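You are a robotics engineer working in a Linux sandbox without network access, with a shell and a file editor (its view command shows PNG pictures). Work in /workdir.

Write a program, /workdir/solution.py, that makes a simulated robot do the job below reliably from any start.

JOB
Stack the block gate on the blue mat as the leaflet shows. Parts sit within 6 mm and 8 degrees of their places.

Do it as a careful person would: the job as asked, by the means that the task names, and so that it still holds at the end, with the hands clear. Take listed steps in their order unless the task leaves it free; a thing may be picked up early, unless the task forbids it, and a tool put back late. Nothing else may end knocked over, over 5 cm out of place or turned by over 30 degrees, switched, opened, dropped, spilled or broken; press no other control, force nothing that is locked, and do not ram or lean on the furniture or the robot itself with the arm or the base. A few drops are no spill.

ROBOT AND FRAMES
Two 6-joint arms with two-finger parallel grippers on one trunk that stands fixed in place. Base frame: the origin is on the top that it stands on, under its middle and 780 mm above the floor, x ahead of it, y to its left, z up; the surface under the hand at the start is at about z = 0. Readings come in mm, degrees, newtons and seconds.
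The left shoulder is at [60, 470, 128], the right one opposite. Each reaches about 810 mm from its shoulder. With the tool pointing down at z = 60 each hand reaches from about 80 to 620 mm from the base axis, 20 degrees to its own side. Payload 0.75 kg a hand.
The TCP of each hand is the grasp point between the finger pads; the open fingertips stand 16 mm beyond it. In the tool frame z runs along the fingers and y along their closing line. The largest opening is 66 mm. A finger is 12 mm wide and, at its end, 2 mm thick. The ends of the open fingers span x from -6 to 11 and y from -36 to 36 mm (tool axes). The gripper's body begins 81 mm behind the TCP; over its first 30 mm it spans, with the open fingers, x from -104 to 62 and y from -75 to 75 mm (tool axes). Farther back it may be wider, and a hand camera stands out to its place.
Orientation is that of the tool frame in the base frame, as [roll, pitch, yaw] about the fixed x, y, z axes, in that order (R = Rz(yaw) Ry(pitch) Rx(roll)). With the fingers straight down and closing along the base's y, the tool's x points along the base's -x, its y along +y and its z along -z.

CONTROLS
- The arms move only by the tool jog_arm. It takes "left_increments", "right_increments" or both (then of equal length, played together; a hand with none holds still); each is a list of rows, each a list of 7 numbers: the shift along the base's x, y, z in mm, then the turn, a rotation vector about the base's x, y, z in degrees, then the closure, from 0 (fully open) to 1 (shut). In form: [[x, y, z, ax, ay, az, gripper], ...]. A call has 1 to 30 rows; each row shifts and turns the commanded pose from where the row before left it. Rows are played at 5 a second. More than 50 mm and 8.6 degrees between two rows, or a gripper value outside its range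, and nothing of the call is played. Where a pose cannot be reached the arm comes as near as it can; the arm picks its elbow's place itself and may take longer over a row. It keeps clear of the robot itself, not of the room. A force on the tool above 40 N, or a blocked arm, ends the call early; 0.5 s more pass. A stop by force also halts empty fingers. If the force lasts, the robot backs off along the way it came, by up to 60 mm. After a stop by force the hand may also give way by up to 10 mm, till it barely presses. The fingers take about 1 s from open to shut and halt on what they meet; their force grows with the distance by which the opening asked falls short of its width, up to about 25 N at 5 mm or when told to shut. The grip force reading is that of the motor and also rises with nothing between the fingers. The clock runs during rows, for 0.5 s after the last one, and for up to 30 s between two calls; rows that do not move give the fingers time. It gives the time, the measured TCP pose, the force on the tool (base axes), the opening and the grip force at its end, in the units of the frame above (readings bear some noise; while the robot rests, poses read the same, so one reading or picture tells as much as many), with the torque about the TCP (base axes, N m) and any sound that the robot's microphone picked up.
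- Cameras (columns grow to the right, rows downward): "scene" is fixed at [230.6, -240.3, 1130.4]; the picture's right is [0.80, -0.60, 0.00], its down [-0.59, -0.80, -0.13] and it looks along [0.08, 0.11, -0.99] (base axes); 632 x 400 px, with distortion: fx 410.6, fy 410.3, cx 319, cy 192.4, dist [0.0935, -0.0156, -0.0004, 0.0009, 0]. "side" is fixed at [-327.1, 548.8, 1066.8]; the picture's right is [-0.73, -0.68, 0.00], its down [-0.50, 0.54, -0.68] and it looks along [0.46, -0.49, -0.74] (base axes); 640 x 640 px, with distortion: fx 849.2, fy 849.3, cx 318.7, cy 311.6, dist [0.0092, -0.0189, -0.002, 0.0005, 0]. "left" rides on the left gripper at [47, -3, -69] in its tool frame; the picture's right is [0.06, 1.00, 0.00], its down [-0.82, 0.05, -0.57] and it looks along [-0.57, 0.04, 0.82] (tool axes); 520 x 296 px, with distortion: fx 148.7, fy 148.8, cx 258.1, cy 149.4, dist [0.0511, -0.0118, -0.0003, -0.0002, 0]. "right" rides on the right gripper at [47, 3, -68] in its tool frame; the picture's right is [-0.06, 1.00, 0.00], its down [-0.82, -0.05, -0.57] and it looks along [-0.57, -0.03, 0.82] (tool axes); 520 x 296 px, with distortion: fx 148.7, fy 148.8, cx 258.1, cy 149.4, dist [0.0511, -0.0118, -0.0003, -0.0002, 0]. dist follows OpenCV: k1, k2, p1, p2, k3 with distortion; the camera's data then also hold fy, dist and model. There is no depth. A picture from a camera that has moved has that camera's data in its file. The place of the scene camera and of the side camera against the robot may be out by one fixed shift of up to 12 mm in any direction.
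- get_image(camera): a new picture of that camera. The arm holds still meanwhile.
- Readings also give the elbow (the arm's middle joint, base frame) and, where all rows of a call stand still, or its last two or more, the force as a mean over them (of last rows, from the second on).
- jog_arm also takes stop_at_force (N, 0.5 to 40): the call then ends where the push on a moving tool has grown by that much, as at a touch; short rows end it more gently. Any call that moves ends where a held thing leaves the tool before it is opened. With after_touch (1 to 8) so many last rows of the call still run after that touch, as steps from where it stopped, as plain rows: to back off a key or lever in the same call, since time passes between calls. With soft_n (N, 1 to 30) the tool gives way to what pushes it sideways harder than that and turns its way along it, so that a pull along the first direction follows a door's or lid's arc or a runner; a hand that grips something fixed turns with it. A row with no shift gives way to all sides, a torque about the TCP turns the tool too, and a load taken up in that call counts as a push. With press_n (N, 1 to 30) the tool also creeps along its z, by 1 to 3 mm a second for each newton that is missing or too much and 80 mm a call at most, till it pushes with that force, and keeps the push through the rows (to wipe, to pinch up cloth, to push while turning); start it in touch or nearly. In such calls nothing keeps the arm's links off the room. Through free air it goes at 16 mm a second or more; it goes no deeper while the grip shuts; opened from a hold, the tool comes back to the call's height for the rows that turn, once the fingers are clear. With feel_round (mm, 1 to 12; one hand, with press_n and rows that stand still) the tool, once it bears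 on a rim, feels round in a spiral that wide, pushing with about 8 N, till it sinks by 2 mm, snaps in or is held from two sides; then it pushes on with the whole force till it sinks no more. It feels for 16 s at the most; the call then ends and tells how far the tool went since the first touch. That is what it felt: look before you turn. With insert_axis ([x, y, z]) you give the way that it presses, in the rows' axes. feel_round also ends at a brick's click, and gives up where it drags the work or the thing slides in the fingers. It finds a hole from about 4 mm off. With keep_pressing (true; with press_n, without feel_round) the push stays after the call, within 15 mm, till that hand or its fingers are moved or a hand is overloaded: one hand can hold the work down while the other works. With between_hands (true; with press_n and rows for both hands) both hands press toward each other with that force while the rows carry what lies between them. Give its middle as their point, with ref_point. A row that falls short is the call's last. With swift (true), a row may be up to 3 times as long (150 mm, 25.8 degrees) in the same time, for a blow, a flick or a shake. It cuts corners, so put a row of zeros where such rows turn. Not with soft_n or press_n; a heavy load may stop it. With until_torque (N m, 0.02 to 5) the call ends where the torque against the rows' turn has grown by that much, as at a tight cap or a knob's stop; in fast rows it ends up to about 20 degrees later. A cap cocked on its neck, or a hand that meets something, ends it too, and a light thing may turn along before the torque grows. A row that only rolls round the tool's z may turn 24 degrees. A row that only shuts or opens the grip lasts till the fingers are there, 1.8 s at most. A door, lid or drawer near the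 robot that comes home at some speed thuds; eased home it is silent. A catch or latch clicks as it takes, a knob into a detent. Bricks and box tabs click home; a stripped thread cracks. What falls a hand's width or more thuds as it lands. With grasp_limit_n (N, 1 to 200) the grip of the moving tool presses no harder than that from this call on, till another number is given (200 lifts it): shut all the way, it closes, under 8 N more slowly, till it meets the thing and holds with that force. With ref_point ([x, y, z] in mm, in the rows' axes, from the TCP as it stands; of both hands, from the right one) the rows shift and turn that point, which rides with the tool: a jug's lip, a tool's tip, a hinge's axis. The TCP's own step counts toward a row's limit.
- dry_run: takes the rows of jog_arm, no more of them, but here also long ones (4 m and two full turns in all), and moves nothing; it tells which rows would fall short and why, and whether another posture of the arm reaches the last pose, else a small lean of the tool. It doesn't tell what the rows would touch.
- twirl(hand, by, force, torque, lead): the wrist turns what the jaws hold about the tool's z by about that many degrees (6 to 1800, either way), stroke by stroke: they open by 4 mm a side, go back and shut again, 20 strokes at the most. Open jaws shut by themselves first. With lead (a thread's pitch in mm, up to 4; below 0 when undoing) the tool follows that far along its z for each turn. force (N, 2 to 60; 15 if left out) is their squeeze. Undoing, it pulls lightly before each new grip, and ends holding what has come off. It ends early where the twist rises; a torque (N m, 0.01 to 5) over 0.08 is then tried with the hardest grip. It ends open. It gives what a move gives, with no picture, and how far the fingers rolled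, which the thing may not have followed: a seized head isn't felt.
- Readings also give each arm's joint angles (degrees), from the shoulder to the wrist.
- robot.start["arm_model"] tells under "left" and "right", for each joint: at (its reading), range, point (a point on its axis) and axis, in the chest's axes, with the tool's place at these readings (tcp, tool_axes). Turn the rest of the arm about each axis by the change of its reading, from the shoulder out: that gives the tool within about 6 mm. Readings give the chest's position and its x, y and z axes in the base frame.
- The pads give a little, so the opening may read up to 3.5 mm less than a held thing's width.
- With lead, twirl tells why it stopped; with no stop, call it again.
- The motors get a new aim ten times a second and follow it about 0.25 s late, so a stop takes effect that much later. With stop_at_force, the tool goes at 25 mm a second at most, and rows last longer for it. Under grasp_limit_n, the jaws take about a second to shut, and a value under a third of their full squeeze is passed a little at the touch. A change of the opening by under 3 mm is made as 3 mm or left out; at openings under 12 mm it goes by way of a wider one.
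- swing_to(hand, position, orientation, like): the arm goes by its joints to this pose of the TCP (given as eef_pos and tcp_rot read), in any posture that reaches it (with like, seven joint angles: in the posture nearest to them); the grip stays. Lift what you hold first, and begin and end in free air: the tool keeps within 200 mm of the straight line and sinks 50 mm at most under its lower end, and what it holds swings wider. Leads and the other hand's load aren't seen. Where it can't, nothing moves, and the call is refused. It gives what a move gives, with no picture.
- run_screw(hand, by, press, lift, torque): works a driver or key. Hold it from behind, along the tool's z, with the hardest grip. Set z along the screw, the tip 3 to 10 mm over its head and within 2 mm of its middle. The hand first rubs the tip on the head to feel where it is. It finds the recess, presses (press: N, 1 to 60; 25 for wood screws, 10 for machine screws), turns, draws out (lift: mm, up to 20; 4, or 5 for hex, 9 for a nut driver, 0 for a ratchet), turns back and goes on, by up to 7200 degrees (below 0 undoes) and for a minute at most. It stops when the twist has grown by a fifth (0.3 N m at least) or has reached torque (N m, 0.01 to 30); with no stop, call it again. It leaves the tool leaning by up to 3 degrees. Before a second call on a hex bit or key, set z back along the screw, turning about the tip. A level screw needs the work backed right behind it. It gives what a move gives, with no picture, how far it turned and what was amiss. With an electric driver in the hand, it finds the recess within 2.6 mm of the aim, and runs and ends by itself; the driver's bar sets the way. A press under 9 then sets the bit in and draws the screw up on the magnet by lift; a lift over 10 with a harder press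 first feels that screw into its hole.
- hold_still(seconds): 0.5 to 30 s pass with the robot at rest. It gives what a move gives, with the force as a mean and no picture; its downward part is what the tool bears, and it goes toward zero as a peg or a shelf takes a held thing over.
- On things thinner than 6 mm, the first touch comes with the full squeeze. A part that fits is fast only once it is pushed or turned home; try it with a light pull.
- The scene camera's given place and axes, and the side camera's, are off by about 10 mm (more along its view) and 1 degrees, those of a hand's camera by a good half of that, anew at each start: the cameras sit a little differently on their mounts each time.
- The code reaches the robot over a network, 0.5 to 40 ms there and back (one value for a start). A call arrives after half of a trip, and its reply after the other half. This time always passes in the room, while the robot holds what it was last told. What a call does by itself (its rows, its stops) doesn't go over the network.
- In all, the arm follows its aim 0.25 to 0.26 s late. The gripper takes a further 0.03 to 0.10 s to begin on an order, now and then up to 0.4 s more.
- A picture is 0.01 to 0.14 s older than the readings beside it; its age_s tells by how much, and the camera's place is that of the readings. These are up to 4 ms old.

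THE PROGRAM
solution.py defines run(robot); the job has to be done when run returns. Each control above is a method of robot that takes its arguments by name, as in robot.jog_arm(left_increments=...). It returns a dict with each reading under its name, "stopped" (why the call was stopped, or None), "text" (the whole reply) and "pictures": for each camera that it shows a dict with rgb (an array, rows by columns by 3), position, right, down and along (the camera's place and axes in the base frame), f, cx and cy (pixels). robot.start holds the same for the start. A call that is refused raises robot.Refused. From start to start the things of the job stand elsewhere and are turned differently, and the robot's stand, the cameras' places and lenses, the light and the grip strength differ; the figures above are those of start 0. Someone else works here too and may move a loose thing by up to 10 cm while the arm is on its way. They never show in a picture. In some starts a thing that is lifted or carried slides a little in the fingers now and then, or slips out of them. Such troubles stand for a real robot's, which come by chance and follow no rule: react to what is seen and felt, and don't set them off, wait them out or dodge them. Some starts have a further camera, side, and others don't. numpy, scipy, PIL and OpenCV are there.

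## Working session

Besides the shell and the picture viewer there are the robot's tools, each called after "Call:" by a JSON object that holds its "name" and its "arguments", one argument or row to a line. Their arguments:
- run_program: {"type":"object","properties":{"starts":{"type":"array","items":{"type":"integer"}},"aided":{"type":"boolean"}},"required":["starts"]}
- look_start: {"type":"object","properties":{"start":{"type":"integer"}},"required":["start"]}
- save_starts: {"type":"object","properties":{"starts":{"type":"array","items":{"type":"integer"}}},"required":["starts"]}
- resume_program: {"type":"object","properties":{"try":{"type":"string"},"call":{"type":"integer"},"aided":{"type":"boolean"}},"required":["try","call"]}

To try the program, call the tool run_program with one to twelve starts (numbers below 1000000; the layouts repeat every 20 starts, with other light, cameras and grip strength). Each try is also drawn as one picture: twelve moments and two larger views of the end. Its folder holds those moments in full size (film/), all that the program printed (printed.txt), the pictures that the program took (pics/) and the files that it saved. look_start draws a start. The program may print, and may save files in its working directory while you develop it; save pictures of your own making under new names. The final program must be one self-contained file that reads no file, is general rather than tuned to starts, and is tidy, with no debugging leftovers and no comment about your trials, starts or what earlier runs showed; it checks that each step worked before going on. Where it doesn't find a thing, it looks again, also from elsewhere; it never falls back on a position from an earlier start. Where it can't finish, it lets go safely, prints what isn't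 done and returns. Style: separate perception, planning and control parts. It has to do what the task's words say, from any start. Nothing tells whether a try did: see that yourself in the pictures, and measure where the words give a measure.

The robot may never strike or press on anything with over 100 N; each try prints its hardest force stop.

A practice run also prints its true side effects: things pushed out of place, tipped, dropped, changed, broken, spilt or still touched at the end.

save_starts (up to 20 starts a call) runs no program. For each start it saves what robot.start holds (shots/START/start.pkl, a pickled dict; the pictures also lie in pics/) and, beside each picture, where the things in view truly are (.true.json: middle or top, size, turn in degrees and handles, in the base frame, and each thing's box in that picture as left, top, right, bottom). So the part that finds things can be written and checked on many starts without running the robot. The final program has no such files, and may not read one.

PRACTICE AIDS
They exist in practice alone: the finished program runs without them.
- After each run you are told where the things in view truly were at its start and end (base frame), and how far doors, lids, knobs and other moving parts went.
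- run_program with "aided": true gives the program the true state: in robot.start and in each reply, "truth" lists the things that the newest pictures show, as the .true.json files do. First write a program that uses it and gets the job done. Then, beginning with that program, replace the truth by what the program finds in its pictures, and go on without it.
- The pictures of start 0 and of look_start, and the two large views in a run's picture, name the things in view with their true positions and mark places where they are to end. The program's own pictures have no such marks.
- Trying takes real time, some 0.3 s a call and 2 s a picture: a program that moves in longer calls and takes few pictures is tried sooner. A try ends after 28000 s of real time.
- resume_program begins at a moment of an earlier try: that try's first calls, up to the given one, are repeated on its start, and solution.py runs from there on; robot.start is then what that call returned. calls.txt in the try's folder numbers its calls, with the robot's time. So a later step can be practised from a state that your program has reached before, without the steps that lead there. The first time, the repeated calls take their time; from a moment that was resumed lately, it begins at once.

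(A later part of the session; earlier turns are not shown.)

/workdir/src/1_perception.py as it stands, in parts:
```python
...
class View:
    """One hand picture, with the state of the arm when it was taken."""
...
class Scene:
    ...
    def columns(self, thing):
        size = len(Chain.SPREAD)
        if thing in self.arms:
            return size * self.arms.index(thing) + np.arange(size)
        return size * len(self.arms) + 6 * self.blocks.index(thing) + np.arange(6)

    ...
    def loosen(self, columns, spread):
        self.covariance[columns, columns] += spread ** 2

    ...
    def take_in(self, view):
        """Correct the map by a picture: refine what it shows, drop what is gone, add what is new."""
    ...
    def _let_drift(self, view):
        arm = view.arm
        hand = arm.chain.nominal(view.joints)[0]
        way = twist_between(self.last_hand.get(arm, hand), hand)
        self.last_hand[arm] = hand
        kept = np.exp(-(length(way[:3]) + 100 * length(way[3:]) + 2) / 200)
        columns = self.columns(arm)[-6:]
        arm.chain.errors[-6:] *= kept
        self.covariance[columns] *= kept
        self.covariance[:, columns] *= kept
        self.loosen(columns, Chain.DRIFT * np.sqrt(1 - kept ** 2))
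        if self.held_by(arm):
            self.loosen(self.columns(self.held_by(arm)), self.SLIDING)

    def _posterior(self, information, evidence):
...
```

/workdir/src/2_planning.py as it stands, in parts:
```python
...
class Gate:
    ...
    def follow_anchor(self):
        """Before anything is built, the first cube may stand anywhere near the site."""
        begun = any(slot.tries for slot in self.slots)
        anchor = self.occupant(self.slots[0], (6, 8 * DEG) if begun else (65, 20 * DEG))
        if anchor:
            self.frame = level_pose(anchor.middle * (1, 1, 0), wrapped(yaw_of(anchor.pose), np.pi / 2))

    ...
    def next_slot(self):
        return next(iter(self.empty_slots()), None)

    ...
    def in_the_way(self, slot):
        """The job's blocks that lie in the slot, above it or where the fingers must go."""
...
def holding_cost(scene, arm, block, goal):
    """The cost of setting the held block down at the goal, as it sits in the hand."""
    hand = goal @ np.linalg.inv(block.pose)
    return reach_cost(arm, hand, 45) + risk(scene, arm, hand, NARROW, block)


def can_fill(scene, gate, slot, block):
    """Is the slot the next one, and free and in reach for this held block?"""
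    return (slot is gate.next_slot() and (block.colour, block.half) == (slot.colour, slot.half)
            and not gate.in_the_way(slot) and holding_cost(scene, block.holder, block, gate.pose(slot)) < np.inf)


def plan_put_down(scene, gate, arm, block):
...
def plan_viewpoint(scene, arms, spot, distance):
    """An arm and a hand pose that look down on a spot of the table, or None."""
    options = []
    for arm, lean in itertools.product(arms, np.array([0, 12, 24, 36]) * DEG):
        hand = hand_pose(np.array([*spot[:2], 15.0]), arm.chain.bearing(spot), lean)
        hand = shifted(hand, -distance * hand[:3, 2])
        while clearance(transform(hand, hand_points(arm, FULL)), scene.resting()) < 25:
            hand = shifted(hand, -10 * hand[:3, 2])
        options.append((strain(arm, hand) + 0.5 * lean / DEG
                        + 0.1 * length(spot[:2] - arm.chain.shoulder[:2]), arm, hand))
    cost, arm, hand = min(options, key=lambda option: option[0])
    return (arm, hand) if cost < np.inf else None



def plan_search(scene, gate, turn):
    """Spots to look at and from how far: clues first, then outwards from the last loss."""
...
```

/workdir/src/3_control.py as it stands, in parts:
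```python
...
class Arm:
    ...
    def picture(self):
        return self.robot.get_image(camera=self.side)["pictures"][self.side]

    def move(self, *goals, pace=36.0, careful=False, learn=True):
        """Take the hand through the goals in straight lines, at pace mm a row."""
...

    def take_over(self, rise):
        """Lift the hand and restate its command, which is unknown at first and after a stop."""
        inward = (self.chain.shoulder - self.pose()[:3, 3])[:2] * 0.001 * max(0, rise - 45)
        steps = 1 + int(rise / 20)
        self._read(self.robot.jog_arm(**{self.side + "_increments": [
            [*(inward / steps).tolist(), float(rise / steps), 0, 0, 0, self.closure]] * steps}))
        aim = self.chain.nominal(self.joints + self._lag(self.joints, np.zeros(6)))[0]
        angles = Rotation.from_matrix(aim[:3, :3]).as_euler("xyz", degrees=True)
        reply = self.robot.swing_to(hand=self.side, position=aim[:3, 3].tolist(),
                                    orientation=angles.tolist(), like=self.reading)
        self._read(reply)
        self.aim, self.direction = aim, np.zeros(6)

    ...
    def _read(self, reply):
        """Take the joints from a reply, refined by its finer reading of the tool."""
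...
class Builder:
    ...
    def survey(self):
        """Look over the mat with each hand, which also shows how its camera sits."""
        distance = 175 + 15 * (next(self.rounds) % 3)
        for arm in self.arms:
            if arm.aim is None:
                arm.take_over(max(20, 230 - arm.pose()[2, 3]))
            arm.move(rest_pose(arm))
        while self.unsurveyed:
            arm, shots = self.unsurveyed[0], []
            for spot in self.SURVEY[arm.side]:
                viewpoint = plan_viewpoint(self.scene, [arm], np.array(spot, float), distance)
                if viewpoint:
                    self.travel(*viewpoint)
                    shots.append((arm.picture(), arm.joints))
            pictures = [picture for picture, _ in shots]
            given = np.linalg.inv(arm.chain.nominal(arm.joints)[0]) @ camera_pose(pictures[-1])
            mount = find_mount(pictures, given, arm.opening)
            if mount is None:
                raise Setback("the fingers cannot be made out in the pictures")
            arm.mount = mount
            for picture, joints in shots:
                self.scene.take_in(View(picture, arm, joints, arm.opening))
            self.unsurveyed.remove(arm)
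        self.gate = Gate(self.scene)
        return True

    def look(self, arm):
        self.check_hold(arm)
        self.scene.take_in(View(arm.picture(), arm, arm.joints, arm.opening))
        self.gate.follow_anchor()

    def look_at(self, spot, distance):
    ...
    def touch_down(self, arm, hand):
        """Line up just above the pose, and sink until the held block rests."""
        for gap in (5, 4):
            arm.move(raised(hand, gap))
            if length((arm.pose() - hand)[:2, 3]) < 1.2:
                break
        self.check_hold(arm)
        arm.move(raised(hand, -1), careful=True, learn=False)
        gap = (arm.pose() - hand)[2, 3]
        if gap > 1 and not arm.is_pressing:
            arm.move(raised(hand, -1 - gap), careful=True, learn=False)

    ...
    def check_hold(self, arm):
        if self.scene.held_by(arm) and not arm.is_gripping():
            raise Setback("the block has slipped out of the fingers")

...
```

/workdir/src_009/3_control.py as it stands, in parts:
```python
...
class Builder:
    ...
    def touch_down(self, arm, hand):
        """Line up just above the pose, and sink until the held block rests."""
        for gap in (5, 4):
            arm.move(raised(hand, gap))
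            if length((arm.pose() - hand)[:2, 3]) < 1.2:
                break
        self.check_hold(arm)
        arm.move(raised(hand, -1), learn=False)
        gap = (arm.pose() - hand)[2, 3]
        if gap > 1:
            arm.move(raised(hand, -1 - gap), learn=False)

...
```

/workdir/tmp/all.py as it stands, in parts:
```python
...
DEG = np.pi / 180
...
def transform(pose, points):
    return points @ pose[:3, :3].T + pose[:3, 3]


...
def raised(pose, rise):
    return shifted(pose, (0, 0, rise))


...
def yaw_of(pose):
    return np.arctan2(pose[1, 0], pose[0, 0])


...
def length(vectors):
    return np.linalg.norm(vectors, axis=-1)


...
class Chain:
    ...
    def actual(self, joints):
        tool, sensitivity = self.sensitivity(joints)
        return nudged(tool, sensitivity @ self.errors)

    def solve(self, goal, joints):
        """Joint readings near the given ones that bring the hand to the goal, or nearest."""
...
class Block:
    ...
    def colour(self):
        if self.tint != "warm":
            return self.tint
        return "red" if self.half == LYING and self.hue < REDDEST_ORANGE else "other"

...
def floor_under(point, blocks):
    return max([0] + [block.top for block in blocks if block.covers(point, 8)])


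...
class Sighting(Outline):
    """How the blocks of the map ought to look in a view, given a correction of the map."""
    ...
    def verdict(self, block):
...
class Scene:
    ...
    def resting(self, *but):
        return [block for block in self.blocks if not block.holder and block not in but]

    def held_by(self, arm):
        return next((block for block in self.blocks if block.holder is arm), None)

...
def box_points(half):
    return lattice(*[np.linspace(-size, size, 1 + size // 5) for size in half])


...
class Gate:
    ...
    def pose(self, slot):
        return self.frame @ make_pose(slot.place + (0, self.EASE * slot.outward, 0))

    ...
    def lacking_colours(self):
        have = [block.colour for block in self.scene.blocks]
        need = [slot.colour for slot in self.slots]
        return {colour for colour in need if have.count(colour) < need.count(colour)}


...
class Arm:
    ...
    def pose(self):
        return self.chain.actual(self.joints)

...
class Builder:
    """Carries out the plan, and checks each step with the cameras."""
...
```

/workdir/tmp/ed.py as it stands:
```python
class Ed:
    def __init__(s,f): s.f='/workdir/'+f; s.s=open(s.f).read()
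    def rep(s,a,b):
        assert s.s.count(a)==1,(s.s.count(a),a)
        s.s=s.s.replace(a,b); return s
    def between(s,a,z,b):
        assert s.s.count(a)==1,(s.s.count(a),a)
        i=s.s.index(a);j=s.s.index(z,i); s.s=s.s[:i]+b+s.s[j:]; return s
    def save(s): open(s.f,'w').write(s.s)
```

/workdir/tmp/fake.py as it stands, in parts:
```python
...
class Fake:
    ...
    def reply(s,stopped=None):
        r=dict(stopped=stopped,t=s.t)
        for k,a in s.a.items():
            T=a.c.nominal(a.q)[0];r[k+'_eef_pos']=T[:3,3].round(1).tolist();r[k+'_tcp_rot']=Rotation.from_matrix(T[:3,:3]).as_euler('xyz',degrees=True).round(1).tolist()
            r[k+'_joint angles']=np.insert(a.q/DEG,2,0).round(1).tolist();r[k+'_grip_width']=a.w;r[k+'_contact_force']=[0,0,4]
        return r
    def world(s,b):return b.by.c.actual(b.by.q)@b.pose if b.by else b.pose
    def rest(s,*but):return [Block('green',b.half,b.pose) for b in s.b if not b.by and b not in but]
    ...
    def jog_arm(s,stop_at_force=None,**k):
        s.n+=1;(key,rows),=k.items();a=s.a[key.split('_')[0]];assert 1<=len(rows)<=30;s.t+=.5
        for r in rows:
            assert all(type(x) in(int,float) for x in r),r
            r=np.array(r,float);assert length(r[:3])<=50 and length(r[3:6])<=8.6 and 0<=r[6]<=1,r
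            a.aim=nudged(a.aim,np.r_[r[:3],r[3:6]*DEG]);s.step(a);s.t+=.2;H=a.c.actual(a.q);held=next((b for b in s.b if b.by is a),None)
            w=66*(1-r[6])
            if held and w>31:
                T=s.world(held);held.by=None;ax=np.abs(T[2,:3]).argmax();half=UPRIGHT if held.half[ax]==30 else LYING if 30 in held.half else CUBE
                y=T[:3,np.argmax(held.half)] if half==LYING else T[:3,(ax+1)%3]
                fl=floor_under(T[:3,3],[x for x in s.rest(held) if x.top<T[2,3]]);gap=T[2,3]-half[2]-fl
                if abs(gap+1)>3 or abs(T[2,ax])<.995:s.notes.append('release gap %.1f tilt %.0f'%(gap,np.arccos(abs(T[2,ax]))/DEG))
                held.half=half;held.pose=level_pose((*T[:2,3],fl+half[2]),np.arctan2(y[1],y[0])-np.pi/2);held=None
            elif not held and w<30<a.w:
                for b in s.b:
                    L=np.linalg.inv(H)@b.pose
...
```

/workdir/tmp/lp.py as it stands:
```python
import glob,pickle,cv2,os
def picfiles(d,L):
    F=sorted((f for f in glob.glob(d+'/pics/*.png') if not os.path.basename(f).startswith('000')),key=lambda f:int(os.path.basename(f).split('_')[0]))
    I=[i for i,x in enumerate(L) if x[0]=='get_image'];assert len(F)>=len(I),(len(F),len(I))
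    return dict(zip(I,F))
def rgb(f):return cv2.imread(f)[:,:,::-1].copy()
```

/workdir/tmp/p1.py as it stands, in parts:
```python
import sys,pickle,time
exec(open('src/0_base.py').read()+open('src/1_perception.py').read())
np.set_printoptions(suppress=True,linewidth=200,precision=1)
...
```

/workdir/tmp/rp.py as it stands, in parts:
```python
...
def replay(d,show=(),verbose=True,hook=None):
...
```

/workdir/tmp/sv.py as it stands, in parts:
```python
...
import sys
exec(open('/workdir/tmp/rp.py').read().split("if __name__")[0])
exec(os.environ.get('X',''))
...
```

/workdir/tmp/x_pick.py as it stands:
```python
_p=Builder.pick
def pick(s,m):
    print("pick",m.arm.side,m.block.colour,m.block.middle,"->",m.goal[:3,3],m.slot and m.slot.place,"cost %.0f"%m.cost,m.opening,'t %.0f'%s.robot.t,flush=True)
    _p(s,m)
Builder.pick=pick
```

```bash
cd /workdir; export OMP_NUM_THREADS=1 OPENBLAS_NUM_THREADS=1; cat > tmp/x_t.py <<'E'
_t=Builder.touch_down
def td(s,arm,hand):
    f=s.robot;t=next(x for x in f.b if x.by);b=s.scene.held_by(arm)
    def show(tag):
        W=f.world(t);E=arm.pose()@b.pose
        print(tag,b.colour,'true',W[:3,3],'tilt',W[2,:3].round(3)/DEG if 0 else (np.arcsin(W[2,:3].clip(-1,1))/DEG),'est',E[:3,3],np.arcsin(E[2,:3].clip(-1,1))/DEG,'goal',(hand@b.pose)[:3,3])
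    if b.colour=='red':show('before')
    try:_t(s,arm,hand)
    finally:
        if b.colour=='red':
            show('after ');print('   pillars true',[x.pose[:3,3] for x in f.b if x.colour=='blue'],'est',[x.middle for x in s.scene.blocks if x.colour=='blue'])
Builder.touch_down=td
E
X="$(cat tmp/x_t.py)" timeout 200 python3 tmp/fake.py "" 11 2>&1 | head -30
```

```text
before red true [321.7  30.7 113.9] tilt [ 0.1 -0.1 89.9] est [324.6  28.8 114.5] [ 0.1  0.1 89.9] goal [324.6  24.6 105. ]
after  red true [321.1  25.5  99.4] tilt [-0.3 -0.8 89.2] est [323.8  23.7 100. ] [-0.3 -0.6 89.3] goal [324.6  24.6 105. ]
   pillars true [array([314.6, -50.9,  60. ]), array([322.8,  40.3,  60. ]), array([319.3,  -5.3,  60. ])] est [array([325.7,  38.4,  60. ]), array([322. ,  -7.3,  60. ]), array([317.2, -53.1,  60. ])]
Trying again: touch
before red true [321.8  30.6 113.4] tilt [ 0.1 -0.1 89.8] est [324.7  28.7 114. ] [ 0.1  0.  89.9] goal [324.6  24.6 105. ]
after  red true [321.3  25.8 101.2] tilt [-0.1 -0.5 89.4] est [324.1  24.  101.8] [-0.2 -0.4 89.6] goal [324.6  24.6 105. ]
   pillars true [array([314.6, -50.9,  60. ]), array([322.8,  40.3,  60. ]), array([319.3,  -5.3,  60. ])] est [array([325.7,  38.3,  60. ]), array([322. ,  -7.3,  60. ]), array([317.2, -53.1,  60. ])]
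Trying again: touch
before red true [322.2  30.4 113.4] tilt [ 0.  -0.1 89.9] est [325.1  28.6 114.1] [ 0.   0.1 89.9] goal [324.6  24.7 105. ]
after  red true [320.9  25.7 100.7] tilt [-0.3 -0.6 89.4] est [323.7  23.9 101.3] [-0.2 -0.4 89.5] goal [324.6  24.7 105. ]
   pillars true [array([314.6, -50.9,  60. ]), array([322.8,  40.3,  60. ]), array([319.3,  -5.3,  60. ])] est [array([325.7,  38.3,  60. ]), array([322. ,  -7.3,  60. ]), array([317.2, -53.1,  60. ])]
Trying again: touch
before red true [321.6  31.1 113.1] tilt [ 0.  -0.1 89.9] est [324.5  29.2 113.8] [ 0.   0.1 89.9] goal [324.6  24.7 105. ]
after  red true [321.9  26.7 102.4] tilt [ 0.1 -0.2 89.8] est [324.7  24.9 103.1] [ 0. -0. 90.] goal [324.6  24.7 105. ]
   pillars true [array([314.6, -50.9,  60. ]), array([322.8,  40.3,  60. ]), array([319.3,  -5.3,  60. ])] est [array([325.7,  38.3,  60. ]), array([322. ,  -7.3,  60. ]), array([317.1, -53.1,  60. ])]
before red true [316.1 -40.8 113.7] tilt [ 0.3 -0.2 89.7] est [318.7 -43.1 113.4] [ 0.  0. 90.] goal [318.8 -39.1 105. ]
after  red true [316.7 -36.7 104.9] tilt [ 0.3 -0.1 89.7] est [319.1 -39.  104.7] [ 0.1  0.1 89.9] goal [318.8 -39.1 105. ]
   pillars true [array([314.6, -50.9,  60. ]), array([322.8,  40.3,  60. ]), array([319.3,  -5.3,  60. ])] est [array([325.7,  38.3,  60. ]), array([322. ,  -7.3,  60. ]), array([317.1, -53.1,  60. ])]
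The gate is stacked.
11 sim 372 calls 339 pics 120 wall 33 err 1.5 btouch -5.5 at [321.7  26.6 106.9]; btouch -3.6 at [321.9  26.9 108.7]; btouch -4.1 at [321.5  26.7 108.2]
```

```bash
cd /workdir; export OMP_NUM_THREADS=1 OPENBLAS_NUM_THREADS=1; python3 - <<'E'
import sys;sys.path.insert(0,'tmp')
from ed import Ed
Ed('src/3_control.py').rep('''    def take_over(self, rise):
        """Lift the hand and restate its command, which is unknown at first and after a stop."""
        inward = (self.chain.shoulder - self.pose()[:3, 3])[:2] * 0.001 * max(0, rise - 45)
        steps = 1 + int(rise / 20)
        self._read(self.robot.jog_arm(**{self.side + "_increments": [
            [*(inward / steps).tolist(), float(rise / steps), 0, 0, 0, self.closure]] * steps}))
''','''    def take_over(self, rise, retreat=0):
        """Lift the hand and restate its command, which is unknown at first and after a stop."""
        inward = (self.chain.shoulder - self.pose()[:3, 3])[:2]
        shift = np.append(retreat * inward / length(inward), rise)
        steps = 1 + int(length(shift) / 20)
        rows = [[*(shift / steps).tolist(), 0, 0, 0, self.closure]] * steps
        self._read(self.robot.jog_arm(**{self.side + "_increments": rows}))
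''').rep('arm.take_over(max(20, 230 - arm.pose()[2, 3]))','arm.take_over(max(20, 230 - arm.pose()[2, 3]), retreat=50)'
).rep('''        arm.move(raised(hand, -1), careful=True, learn=False)
''','''        arm.move(raised(hand, -1), learn=False)
''').rep('arm.move(raised(hand, -1 - gap), careful=True, learn=False)','arm.move(raised(hand, -1 - gap), learn=False)').save()
Ed('tmp/fake.py').rep('''            w=66*(1-r[6])
''','''            w=66*(1-r[6]);a.fz=4
            if held:
                T=s.world(held);low=transform(T,box_points(held.half))[:,2].min();gap=low-floor_under(T[:3,3],[x for x in s.rest(held) if x.top<low+9])
                if gap<0:
                    a.q=a.c.solve(raised(H,-gap),a.q);H=a.c.actual(a.q);a.fz=4-3*gap
                    if gap<-7:s.notes.append('pressed %.1f'%gap)
''').rep("r[k+'_contact_force']=[0,0,4]","r[k+'_contact_force']=[0,0,getattr(a,'fz',4)]").save()
E
cat tmp/rp.py; ls runs
```

```text
import sys,pickle,time,os
sys.path.insert(0,'/workdir/tmp')
SRC=''.join(open('/workdir/src/'+f).read() for f in('0_base.py','1_perception.py','2_planning.py'))
open('/workdir/tmp/all2.py','w').write(SRC);exec(compile(SRC,'/workdir/tmp/all2.py','exec'))
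import lp
np.set_printoptions(suppress=True,linewidth=200,precision=1)
class A:
    def __init__(s,st,side):s.chain=Chain(st,side);s.side=side;s.joints=None
    def pose(s):return s.chain.actual(s.joints)
def draw(scene,v,k=1.5):
    im=cv2.resize(v.rgb.astype(np.uint8)[:,:,::-1],None,fx=k,fy=k,interpolation=cv2.INTER_CUBIC)
    if scene.blocks:
        S=Sighting(scene,v,np.zeros(len(scene.covariance)))
        for u,st in zip(S.pixels[S.visible],S.stark[S.visible]):cv2.circle(im,tuple(((u+.5)*k*16-8).astype(int).tolist()),12,(0,255,255) if st else (255,255,255),-1,cv2.LINE_AA,4)
        for b in scene.blocks:
            V=S.verdict(b);sh=V.share
            if sh>0:
                u=v.lens.project(S.camera,S.poses[scene.blocks.index(b),:3,3]);cv2.putText(im,'%d/%d/%d/%d'%(sh*10,V.fill*100,V.match*100,V.snug*100),tuple((u*k+(14,-10)).astype(int).tolist()),0,.42,(255,255,255),1,cv2.LINE_AA)
    return im
def tr(L,i):
    while 'truth' not in L[i][2] and i>0:i-=1
    return [t for t in L[i][2].get('truth',[]) if 'block' in t['name'] and 'size' in t]
def replay(d,show=(),verbose=True,hook=None):
    L,E,T=pickle.load(open(d+'/log.pkl','rb'));PF=lp.picfiles(d,L);st=L[0][2]
    arms={k:A(st,k) for k in('left','right')};sc=Scene(list(arms.values()));ims=[];rel=[];ev=[]
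    pic=lambda i,side:dict(L[i][2]['pictures'][side],rgb=lp.rgb(PF[i]))
    V=[x for x in T if x[0]=='take_in']
    for a in arms.values():
        own=[x for x in V if x[2][1]==a.side];own=[x[2] for x in own if x[1]==own[0][1]]
        if not own:continue
        P=[pic(x[0],a.side) for x in own];p=P[-1]
        given=np.linalg.inv(a.chain.nominal(own[-1][2])[0])@make_pose(p['position'],nearest_rotation([p['right'],p['down'],p['along']]).T)
        a.mount=find_mount(P,given,own[-1][3])
    anchor=lambda:min((b for b in sc.resting() if b.colour=='green' and b.foot<1),key=lambda b:length(b.middle-(300,12,15)))
    R=[k for k,x in enumerate(T) if x[0]=='take_in' and x[2][1]=='right'];R=[k for k in R if T[k][1]==T[R[0]][1]]
    if '007_' in d:
        T=[x for k,x in enumerate(T) if not R[0]<=k<=R[-1]];T0=pickle.load(open(d+'/log.pkl','rb'))[2];p=T0[:R[0]];T=p+[T0[k] for k in R[::-1]]+T[len(p):]
    for op,n,x in T:
        if op=='take_in':
            i,side,q,w=x;a=arms[side];a.joints=q;v=View(pic(i,side),a,q,w);n0=list(sc.blocks);sc.take_in(v)
            for b in n0:
                if b not in sc.blocks:ev.append('%d:-%s%s'%(i,b.colour[0],b.middle.round().astype(int).tolist()))
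            for b in sc.blocks:
                if b not in n0 and n>i+1 and False or b not in n0 and i>38:ev.append('%d:+%s%s'%(i,b.colour[0],b.middle.round().astype(int).tolist()))
            if i in show:ims.append(draw(sc,v));cv2.putText(ims[-1],str(i),(5,20),0,.6,(0,0,255),2)
            if hook:hook(i,sc,v,L)
        elif op=='note_grasp':
            side,tint,p,h=x;a=arms[side];w=(a.pose()@p)[:3,3];c=[b for b in sc.resting() if b.tint==tint and length(b.middle[:2]-w[:2])<60]
            if not c:ev.append('%d:NOGRASP'%n);c=[Block(tint,h,p)];sc.add(c[0],Scene.FOUND)
            sc.note_grasp(a,min(c,key=lambda b:length(b.middle[:2]-w[:2])),p,h)
        elif op=='note_release':
            side,q,z=x;a=arms[side];a.joints=q;b=sc.held_by(a);P=a.pose()@b.pose;TT=tr(L,n-1)
            if TT:
                t=min(TT,key=lambda t:length(t['centre']-P[:3,3]));an=anchor();ta=[u for u in TT if u['name']=='green block' and length(np.array(u['centre'])-(300,12,15))<50]
                if ta and an is not b:
                    e=(P[:3,3]-an.middle)-(np.array(t['centre'])-ta[0]['centre']);ey=wrapped(yaw_of(P)-yaw_of(an.pose)-(t['yaw']-ta[0]['yaw'])*DEG,np.pi/2)/DEG
                    rel.append((side=='right',z,*e,ey))
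            sc.note_release(b,level_pose((*P[:2,3],z),yaw_of(P)))
        elif op=='note_loss' and x:
            if sc.held_by(arms[x]):sc.note_loss(sc.held_by(arms[x]))
    rel=np.array(rel)
    if verbose:
        print(d,' '.join(ev).replace(', ',','))
        for k in(0,1):
            r=rel[rel[:,0]==k] if len(rel) else []
            if len(r):print('  ','LR'[k],'dx',r[:,2],'dy',r[:,3],'dz',r[:,4],'yaw',r[:,5].round())
    return sc,ims,rel
if __name__=='__main__':
    exec(os.environ.get('X',''))
    show=eval(os.environ.get('S','()'));R=[]
    for d in sys.argv[1:]:
        sc,ims,rel=replay(d,show,not os.environ.get('Q'));R+=list(rel)
    if R:R=np.array(R);print('rms',np.sqrt((R[:,2:]**2).mean(0)).round(2).tolist(),'max',np.abs(R[:,2:]).max(0))
    if ims:
        ims+=[ims[0]*0]*(len(ims)%2);cv2.imwrite('/workdir/tmp/a.png',np.vstack([np.hstack(ims[i:i+2]) for i in range(0,len(ims),2)]))
002_start9
003_start0
004_start1
004_start11
004_start12
004_start15
004_start3
004_start6
005_start17
005_start2
005_start8
007_start0
007_start1
007_start12
007_start6
008_start10
008_start2
008_start3
008_start4
008_start5
008_start7
008_start8
008_start9
009_start211
009_start333
009_start454
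009_start575
009_start696
009_start717
009_start838
009_start959
010_start13
011_start13
```

```bash
cd /workdir; export OMP_NUM_THREADS=1 OPENBLAS_NUM_THREADS=1; cat > tmp/held.py <<'E'
import sys;sys.argv=sys.argv[:1]+sys.argv[1:]
exec(open('/workdir/tmp/rp.py').read().split("if __name__")[0])
import collections
for d in sys.argv[1:]:
    rows=[]
    def hook(i,sc,v,L):
        b=sc.held_by(v.arm)
        if b:
            V=Sighting(sc,v,np.zeros(len(sc.covariance))).verdict(b);rows.append((i,b.colour[0],b.in_sight,V))
    try:replay(d,(),False,hook)
    except Exception as e:print('ERR',e)
    by=collections.defaultdict(list)
    for i,c,s,V in rows:by[c].append((V.share,V.fill,V.match,V.snug))
    print(d,len(rows),'not in sight',[(i,c,'%d/%d/%d/%d'%(V.share*10,V.fill*100,V.match*100,V.snug*100)) for i,c,s,V in rows if not s][:8])
    print('    min',{c:(np.min(x,0)*100).round().astype(int).tolist() for c,x in by.items()},flush=True)
E
(python3 tmp/held.py runs/009_start{211,333,454,696} > tmp/o1 2>&1 &  python3 tmp/held.py runs/009_start{717,838,959} runs/008_start10 > tmp/o2 2>&1; wait); cat tmp/o1 tmp/o2
```

```text
runs/009_start211 52 not in sight []
    min {'p': [90, 97, 90, 92], 'g': [82, 95, 77, 85], 'b': [77, 90, 77, 78], 'r': [82, 100, 72, 92]}
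runs/009_start333 44 not in sight []
    min {'p': [67, 97, 83, 80], 'g': [87, 100, 88, 82], 'b': [85, 89, 81, 79], 'r': [83, 100, 82, 92]}
runs/009_start454 52 not in sight []
    min {'p': [90, 100, 77, 87], 'g': [83, 100, 78, 82], 'b': [85, 100, 88, 82], 'r': [82, 100, 76, 92]}
runs/009_start696 52 not in sight []
    min {'p': [90, 100, 82, 88], 'g': [83, 87, 78, 83], 'b': [83, 100, 91, 83], 'r': [80, 100, 75, 85]}
runs/009_start717 52 not in sight []
    min {'p': [88, 99, 76, 83], 'g': [83, 100, 77, 82], 'b': [80, 90, 80, 83], 'r': [77, 100, 71, 91]}
runs/009_start838 41 not in sight []
    min {'p': [90, 96, 75, 62], 'g': [88, 79, 66, 58], 'b': [83, 83, 61, 63], 'r': [83, 100, 84, 82]}
runs/009_start959 52 not in sight []
    min {'p': [90, 100, 72, 92], 'g': [82, 92, 73, 90], 'b': [83, 99, 88, 86], 'r': [83, 100, 76, 70]}
runs/008_start10 52 not in sight []
    min {'p': [90, 100, 71, 95], 'g': [75, 98, 81, 82], 'b': [83, 96, 94, 82], 'r': [83, 100, 87, 98]}
```

```bash
cd /workdir; export OMP_NUM_THREADS=1 OPENBLAS_NUM_THREADS=1; python3 - <<'E'
import sys;sys.path.insert(0,'tmp')
from ed import Ed
Ed('src/1_perception.py').rep('''        if self.held_by(arm):
            self.loosen(self.columns(self.held_by(arm)), self.SLIDING)
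''','''        block = self.held_by(arm)
        if block:
            self.loosen(self.columns(block), self.SLIDING * (1 if block.in_sight else 3))
''').save()
Ed('src/3_control.py').rep('''        self.check_hold(arm)
        self.scene.take_in(View(arm.picture(), arm, arm.joints, arm.opening))
        self.gate.follow_anchor()
''','''        """Take in a picture, and a second one if a held block was not where it should be."""
        self.check_hold(arm)
        block = self.scene.held_by(arm)
        for _ in range(2):
            self.scene.take_in(View(arm.picture(), arm, arm.joints, arm.opening))
            if not block or block.in_sight:
                break
        self.gate.follow_anchor()
''').save()
Ed('src/2_planning.py').rep('''    return (slot is gate.next_slot() and (block.colour, block.half) == (slot.colour, slot.half)
            and not gate.in_the_way(slot) and holding_cost(scene, block.holder, block, gate.pose(slot)) < np.inf)
''','''    return (slot is gate.next_slot() and (block.colour, block.half) == (slot.colour, slot.half)
            and block.in_sight and not gate.in_the_way(slot)
            and holding_cost(scene, block.holder, block, gate.pose(slot)) < np.inf)
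''').rep('''    return (arm, hand) if cost < np.inf else None



''','''    return (arm, hand) if cost < np.inf else None


''').save()
E
./mk.sh; (timeout 500 python3 tmp/fake.py "" 4 15 12 10 3 18 > tmp/o1 2>&1 & timeout 500 python3 tmp/fake.py "slip=.004,move=2,slide=.01" 1 7 11 0 2 5 > tmp/o2 2>&1; wait); cat tmp/o1 tmp/o2
```

```text
1772 solution.py
The gate is stacked.
4 sim 343 calls 306 pics 108 wall 33 err 2.0 
The gate is stacked.
15 sim 342 calls 306 pics 108 wall 32 err 1.4 
The gate is stacked.
12 sim 338 calls 306 pics 108 wall 27 err 1.5 
The gate is stacked.
10 sim 341 calls 304 pics 108 wall 30 err 1.5 
The gate is stacked.
3 sim 344 calls 306 pics 108 wall 30 err 1.8 
The gate is stacked.
18 sim 342 calls 307 pics 109 wall 33 err 1.2 
Trying again: the block is not where it was
Trying again: the block is not where it was
Trying again: the thing left the tool
Trying again: the thing left the tool
Trying again: the thing left the tool
Not done: the purple block -46 mm along the row and 135 mm up, the green block 0 mm along the row and 165 mm up
1 sim 392 calls 343 pics 119 wall 40 err 91.8 moved purple; moved purple; slip purple; slip blue; slide; slide; slip blue; slide; slide
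Trying again: the block is not where it was
Trying again: the block has been moved
Trying again: the thing left the tool
Trying again: the thing left the tool
Trying again: the thing left the tool
Trying again: the thing left the tool
The gate is stacked.
7 sim 410 calls 367 pics 127 wall 39 err 1.4 moved purple; moved purple; slip green; slide; slip green; slide; slip red; slide; slip purple; slide
Trying again: the block is not where it was
Trying again: the block has been moved
Trying again: the thing left the tool
Trying again: the thing left the tool
Trying again: the thing left the tool
The gate is stacked.
11 sim 412 calls 359 pics 126 wall 37 err 1.5 moved purple; moved purple; slide; slip red; slide; slip red; slip green
Trying again: the block has been moved
Trying again: the block is not where it was
Trying again: the thing left the tool
The gate is stacked.
0 sim 366 calls 325 pics 115 wall 35 err 1.1 moved purple; moved purple; slide; slide; slide; slip purple; slide
Trying again: the block is not where it was
Trying again: the block has been moved
Trying again: the thing left the tool
Not done: the blue block -46 mm along the row and 60 mm up, the red block 31 mm along the row and 105 mm up, the red block -31 mm along the row and 105 mm up, the green block 0 mm along the row and 135 mm up, the purple block 46 mm along the row and 135 mm up, the purple block -46 mm along the row and 135 mm up, the green block 0 mm along the row and 165 mm up
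2 sim 254 calls 214 pics 75 wall 32 err 388.5 moved purple; moved purple; slide; slide; slip blue; slide
Trying again: the block has been moved
Trying again: the block is not where it was
Trying again: the thing left the tool
The gate is stacked.
5 sim 371 calls 330 pics 117 wall 36 err 2.7 moved purple; slide; moved purple; slide; slide; slip green; slide; slide; slide; slide; slide; slide; slide
```

```bash
cd /workdir; export OMP_NUM_THREADS=1 OPENBLAS_NUM_THREADS=1; cat > tmp/x_e.py <<'E'
exec(open('tmp/x_pick.py').read())
for nm in('search','inspect','review'):
    def mk(nm):
        f=getattr(Builder,nm)
        def g(s):
            n=s.robot.pics;f(s);print(nm,s.robot.pics-n,'pics; lacking',s.gate.lacking_colours())
        return g
    setattr(Builder,nm,mk(nm))
_f=Builder.finish
def fin(s):
    print('frame',s.gate.frame[:3,3],yaw_of(s.gate.frame)/DEG)
    seated=list(s.gate.seated().values())
    for b in s.robot.b:
        m=[x for x in s.scene.resting() if length(x.middle-b.pose[:3,3])<10]
        if not m or m[0] not in seated and b.colour not in('orange','peg'):print(' true',b.colour,b.half,b.pose[:3,3],'%.0f'%(yaw_of(b.pose)/DEG),'mapped' if m else 'UNMAPPED',m and (m[0].colour,m[0].half))
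    for x in s.scene.resting():
        if not [b for b in s.robot.b if length(x.middle-b.pose[:3,3])<10]:print(' GHOST',x.colour,x.half,x.middle)
    s.robot.builder=s
    _f(s)
Builder.finish=fin
E
for s in 1 2; do X="$(cat tmp/x_e.py)" timeout 500 python3 tmp/fake.py "slip=.004,move=2,slide=.01" $s > tmp/o$s 2>&1 & done; wait; cut -c1-200 tmp/o1 tmp/o2
```

```text
pick left purple [164.2 306.6  15. ] -> [313.4  74.8  15. ] [ 0. 46. 15.] cost 20 52 t 41
Trying again: the block is not where it was
search 2 pics; lacking set()
pick right purple [ 394.4 -316.    15. ] -> [313.3  75.1  15. ] [ 0. 46. 15.] cost 53 52 t 50
Trying again: the block is not where it was
pick right purple [ 385.1 -291.3   15. ] -> [313.4  75.2  15. ] [ 0. 46. 15.] cost 54 52 t 54
Trying again: the thing left the tool
pick left purple [288.3  71.6  15. ] -> [313.3  75.3  15. ] [ 0. 46. 15.] cost -7 52 t 71
pick right purple [ 460.6 -329.3   15. ] -> [308.4 -17.   15. ] [  0. -46.  15.] cost 20 52 t 94
pick left green [169.  249.1  15. ] -> [314.8 108.   15. ] [ 0. 78. 15.] cost -4 52 t 118
pick right green [ 530.7 -324.6   15. ] -> [306.8 -49.9  15. ] [  0. -78.  15.] cost 14 52 t 141
pick left blue [338.9 276.3  30. ] -> [313.3  75.1  60. ] [ 0. 46. 60.] cost 0 52 t 167
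Trying again: the thing left the tool
pick right blue [ 373.  -175.8   30. ] -> [313.4  75.1  60. ] [ 0. 46. 60.] cost 45 52 t 181
pick right blue [ 510.1 -162.3   30. ] -> [311.   29.1  60. ] [ 0.  0. 60.] cost 32 52 t 203
pick left blue [364.6 271.   15. ] -> [410. 310.  30.] None cost -28 52 t 223
Trying again: the thing left the tool
search 1 pics; lacking set()
pick left blue [407.4 266.8  15. ] -> [410. 280.  30.] None cost -24 52 t 245
pick left blue [410.1 279.9  30. ] -> [308.6 -16.7  60. ] [  0. -46.  60.] cost 31 52 t 267
pick right red [ 435.2 -173.2   15. ] -> [312.7  61.2 105. ] [  0.  31. 105.] cost 51 52 t 289
pick right red [ 316.7 -337.2   15. ] -> [309.4  -2.7 105. ] [  0. -31. 105.] cost 32 52 t 311
pick left green [264.  252.5  15. ] -> [311.   29.2 135. ] [  0.   0. 135.] cost 23 52 t 332
pick left purple [266.  208.5  15. ] -> [313.4  75.1 135. ] [  0.  46. 135.] cost 38 43 t 353
inspect 2 pics; lacking set()
review 1 pics; lacking set()
frame [311.   29.3   0. ] -2.9243177061031123
 true green (15, 15, 15) [321. 212.  15.] -153 mapped ('green', (15, 15, 15))
 true purple (15, 15, 15) [166.2 400.1  15. ] 90 mapped ('purple', (15, 15, 15))
Not done: the purple block -46 mm along the row and 135 mm up, the green block 0 mm along the row and 165 mm up
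1 sim 392 calls 343 pics 119 wall 42 err 91.8 moved purple; moved purple; slip purple; slip blue; slide; slide; slip blue; slide; slide
pick left purple [266.5 177.5  15. ] -> [305.7  43.4  15. ] [ 0. 46. 15.] cost 6 52 t 42
Trying again: the block is not where it was
pick left purple [256.2  99.1  15. ] -> [305.9  43.2  15. ] [ 0. 46. 15.] cost 2 52 t 47
pick right purple [ 411.1 -242.8   15. ] -> [297.3 -48.5  15. ] [  0. -46.  15.] cost 8 52 t 69
Trying again: the block has been moved
pick right purple [ 386.3 -277.5   15. ] -> [297.3 -48.5  15. ] [  0. -46.  15.] cost 6 52 t 75
pick left green [172.2 156.5  15. ] -> [309.   76.3  15. ] [ 0. 78. 15.] cost -2 52 t 95
pick right green [ 500.7 -380.2   15. ] -> [294.4 -81.1  15. ] [  0. -78.  15.] cost 10 52 t 119
pick left blue [342.2 277.1  30. ] -> [306.1  43.5  60. ] [ 0. 46. 60.] cost 11 52 t 145
pick right blue [ 486.9 -166.3   30. ] -> [301.8  -2.3  60. ] [ 0.  0. 60.] cost 20 52 t 169
Trying again: the thing left the tool
pick right blue [ 559.  -204.9   30. ] -> [301.9  -2.3  60. ] [ 0.  0. 60.] cost 28 52 t 192
inspect 2 pics; lacking set()
review 7 pics; lacking set()
frame [301.9  -2.2   0. ] -5.314812450215983
 true purple (15, 15, 15) [ 551. -301.   15.] 157 mapped ('purple', (15, 15, 15))
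 true green (15, 15, 15) [349. 185.  15.] 160 mapped ('green', (15, 15, 15))
 true blue (15, 30, 15) [339.2   6.2  15. ] 173 mapped ('blue', (15, 30, 15))
 true red (15, 30, 15) [ 362. -340.   15.] -113 mapped ('red', (15, 30, 15))
 true red (15, 30, 15) [ 249. -357.   15.] -88 mapped ('red', (15, 30, 15))
 true green (15, 15, 15) [268. 227.  15.] 179 mapped ('green', (15, 15, 15))
 true purple (15, 15, 15) [254. 319.  15.] 172 mapped ('purple', (15, 15, 15))
 true peg (15, 15, 30) [415. 235.  30.] 180 UNMAPPED []
 true peg (15, 15, 30) [415. 300.  30.] 180 UNMAPPED []
Not done: the blue block -46 mm along the row and 60 mm up, the red block 31 mm along the row and 105 mm up, the red block -31 mm along the row and 105 mm up, the green block 0 mm along the row and 13
2 sim 254 calls 214 pics 75 wall 32 err 388.5 moved purple; moved purple; slide; slide; slip blue; slide
```

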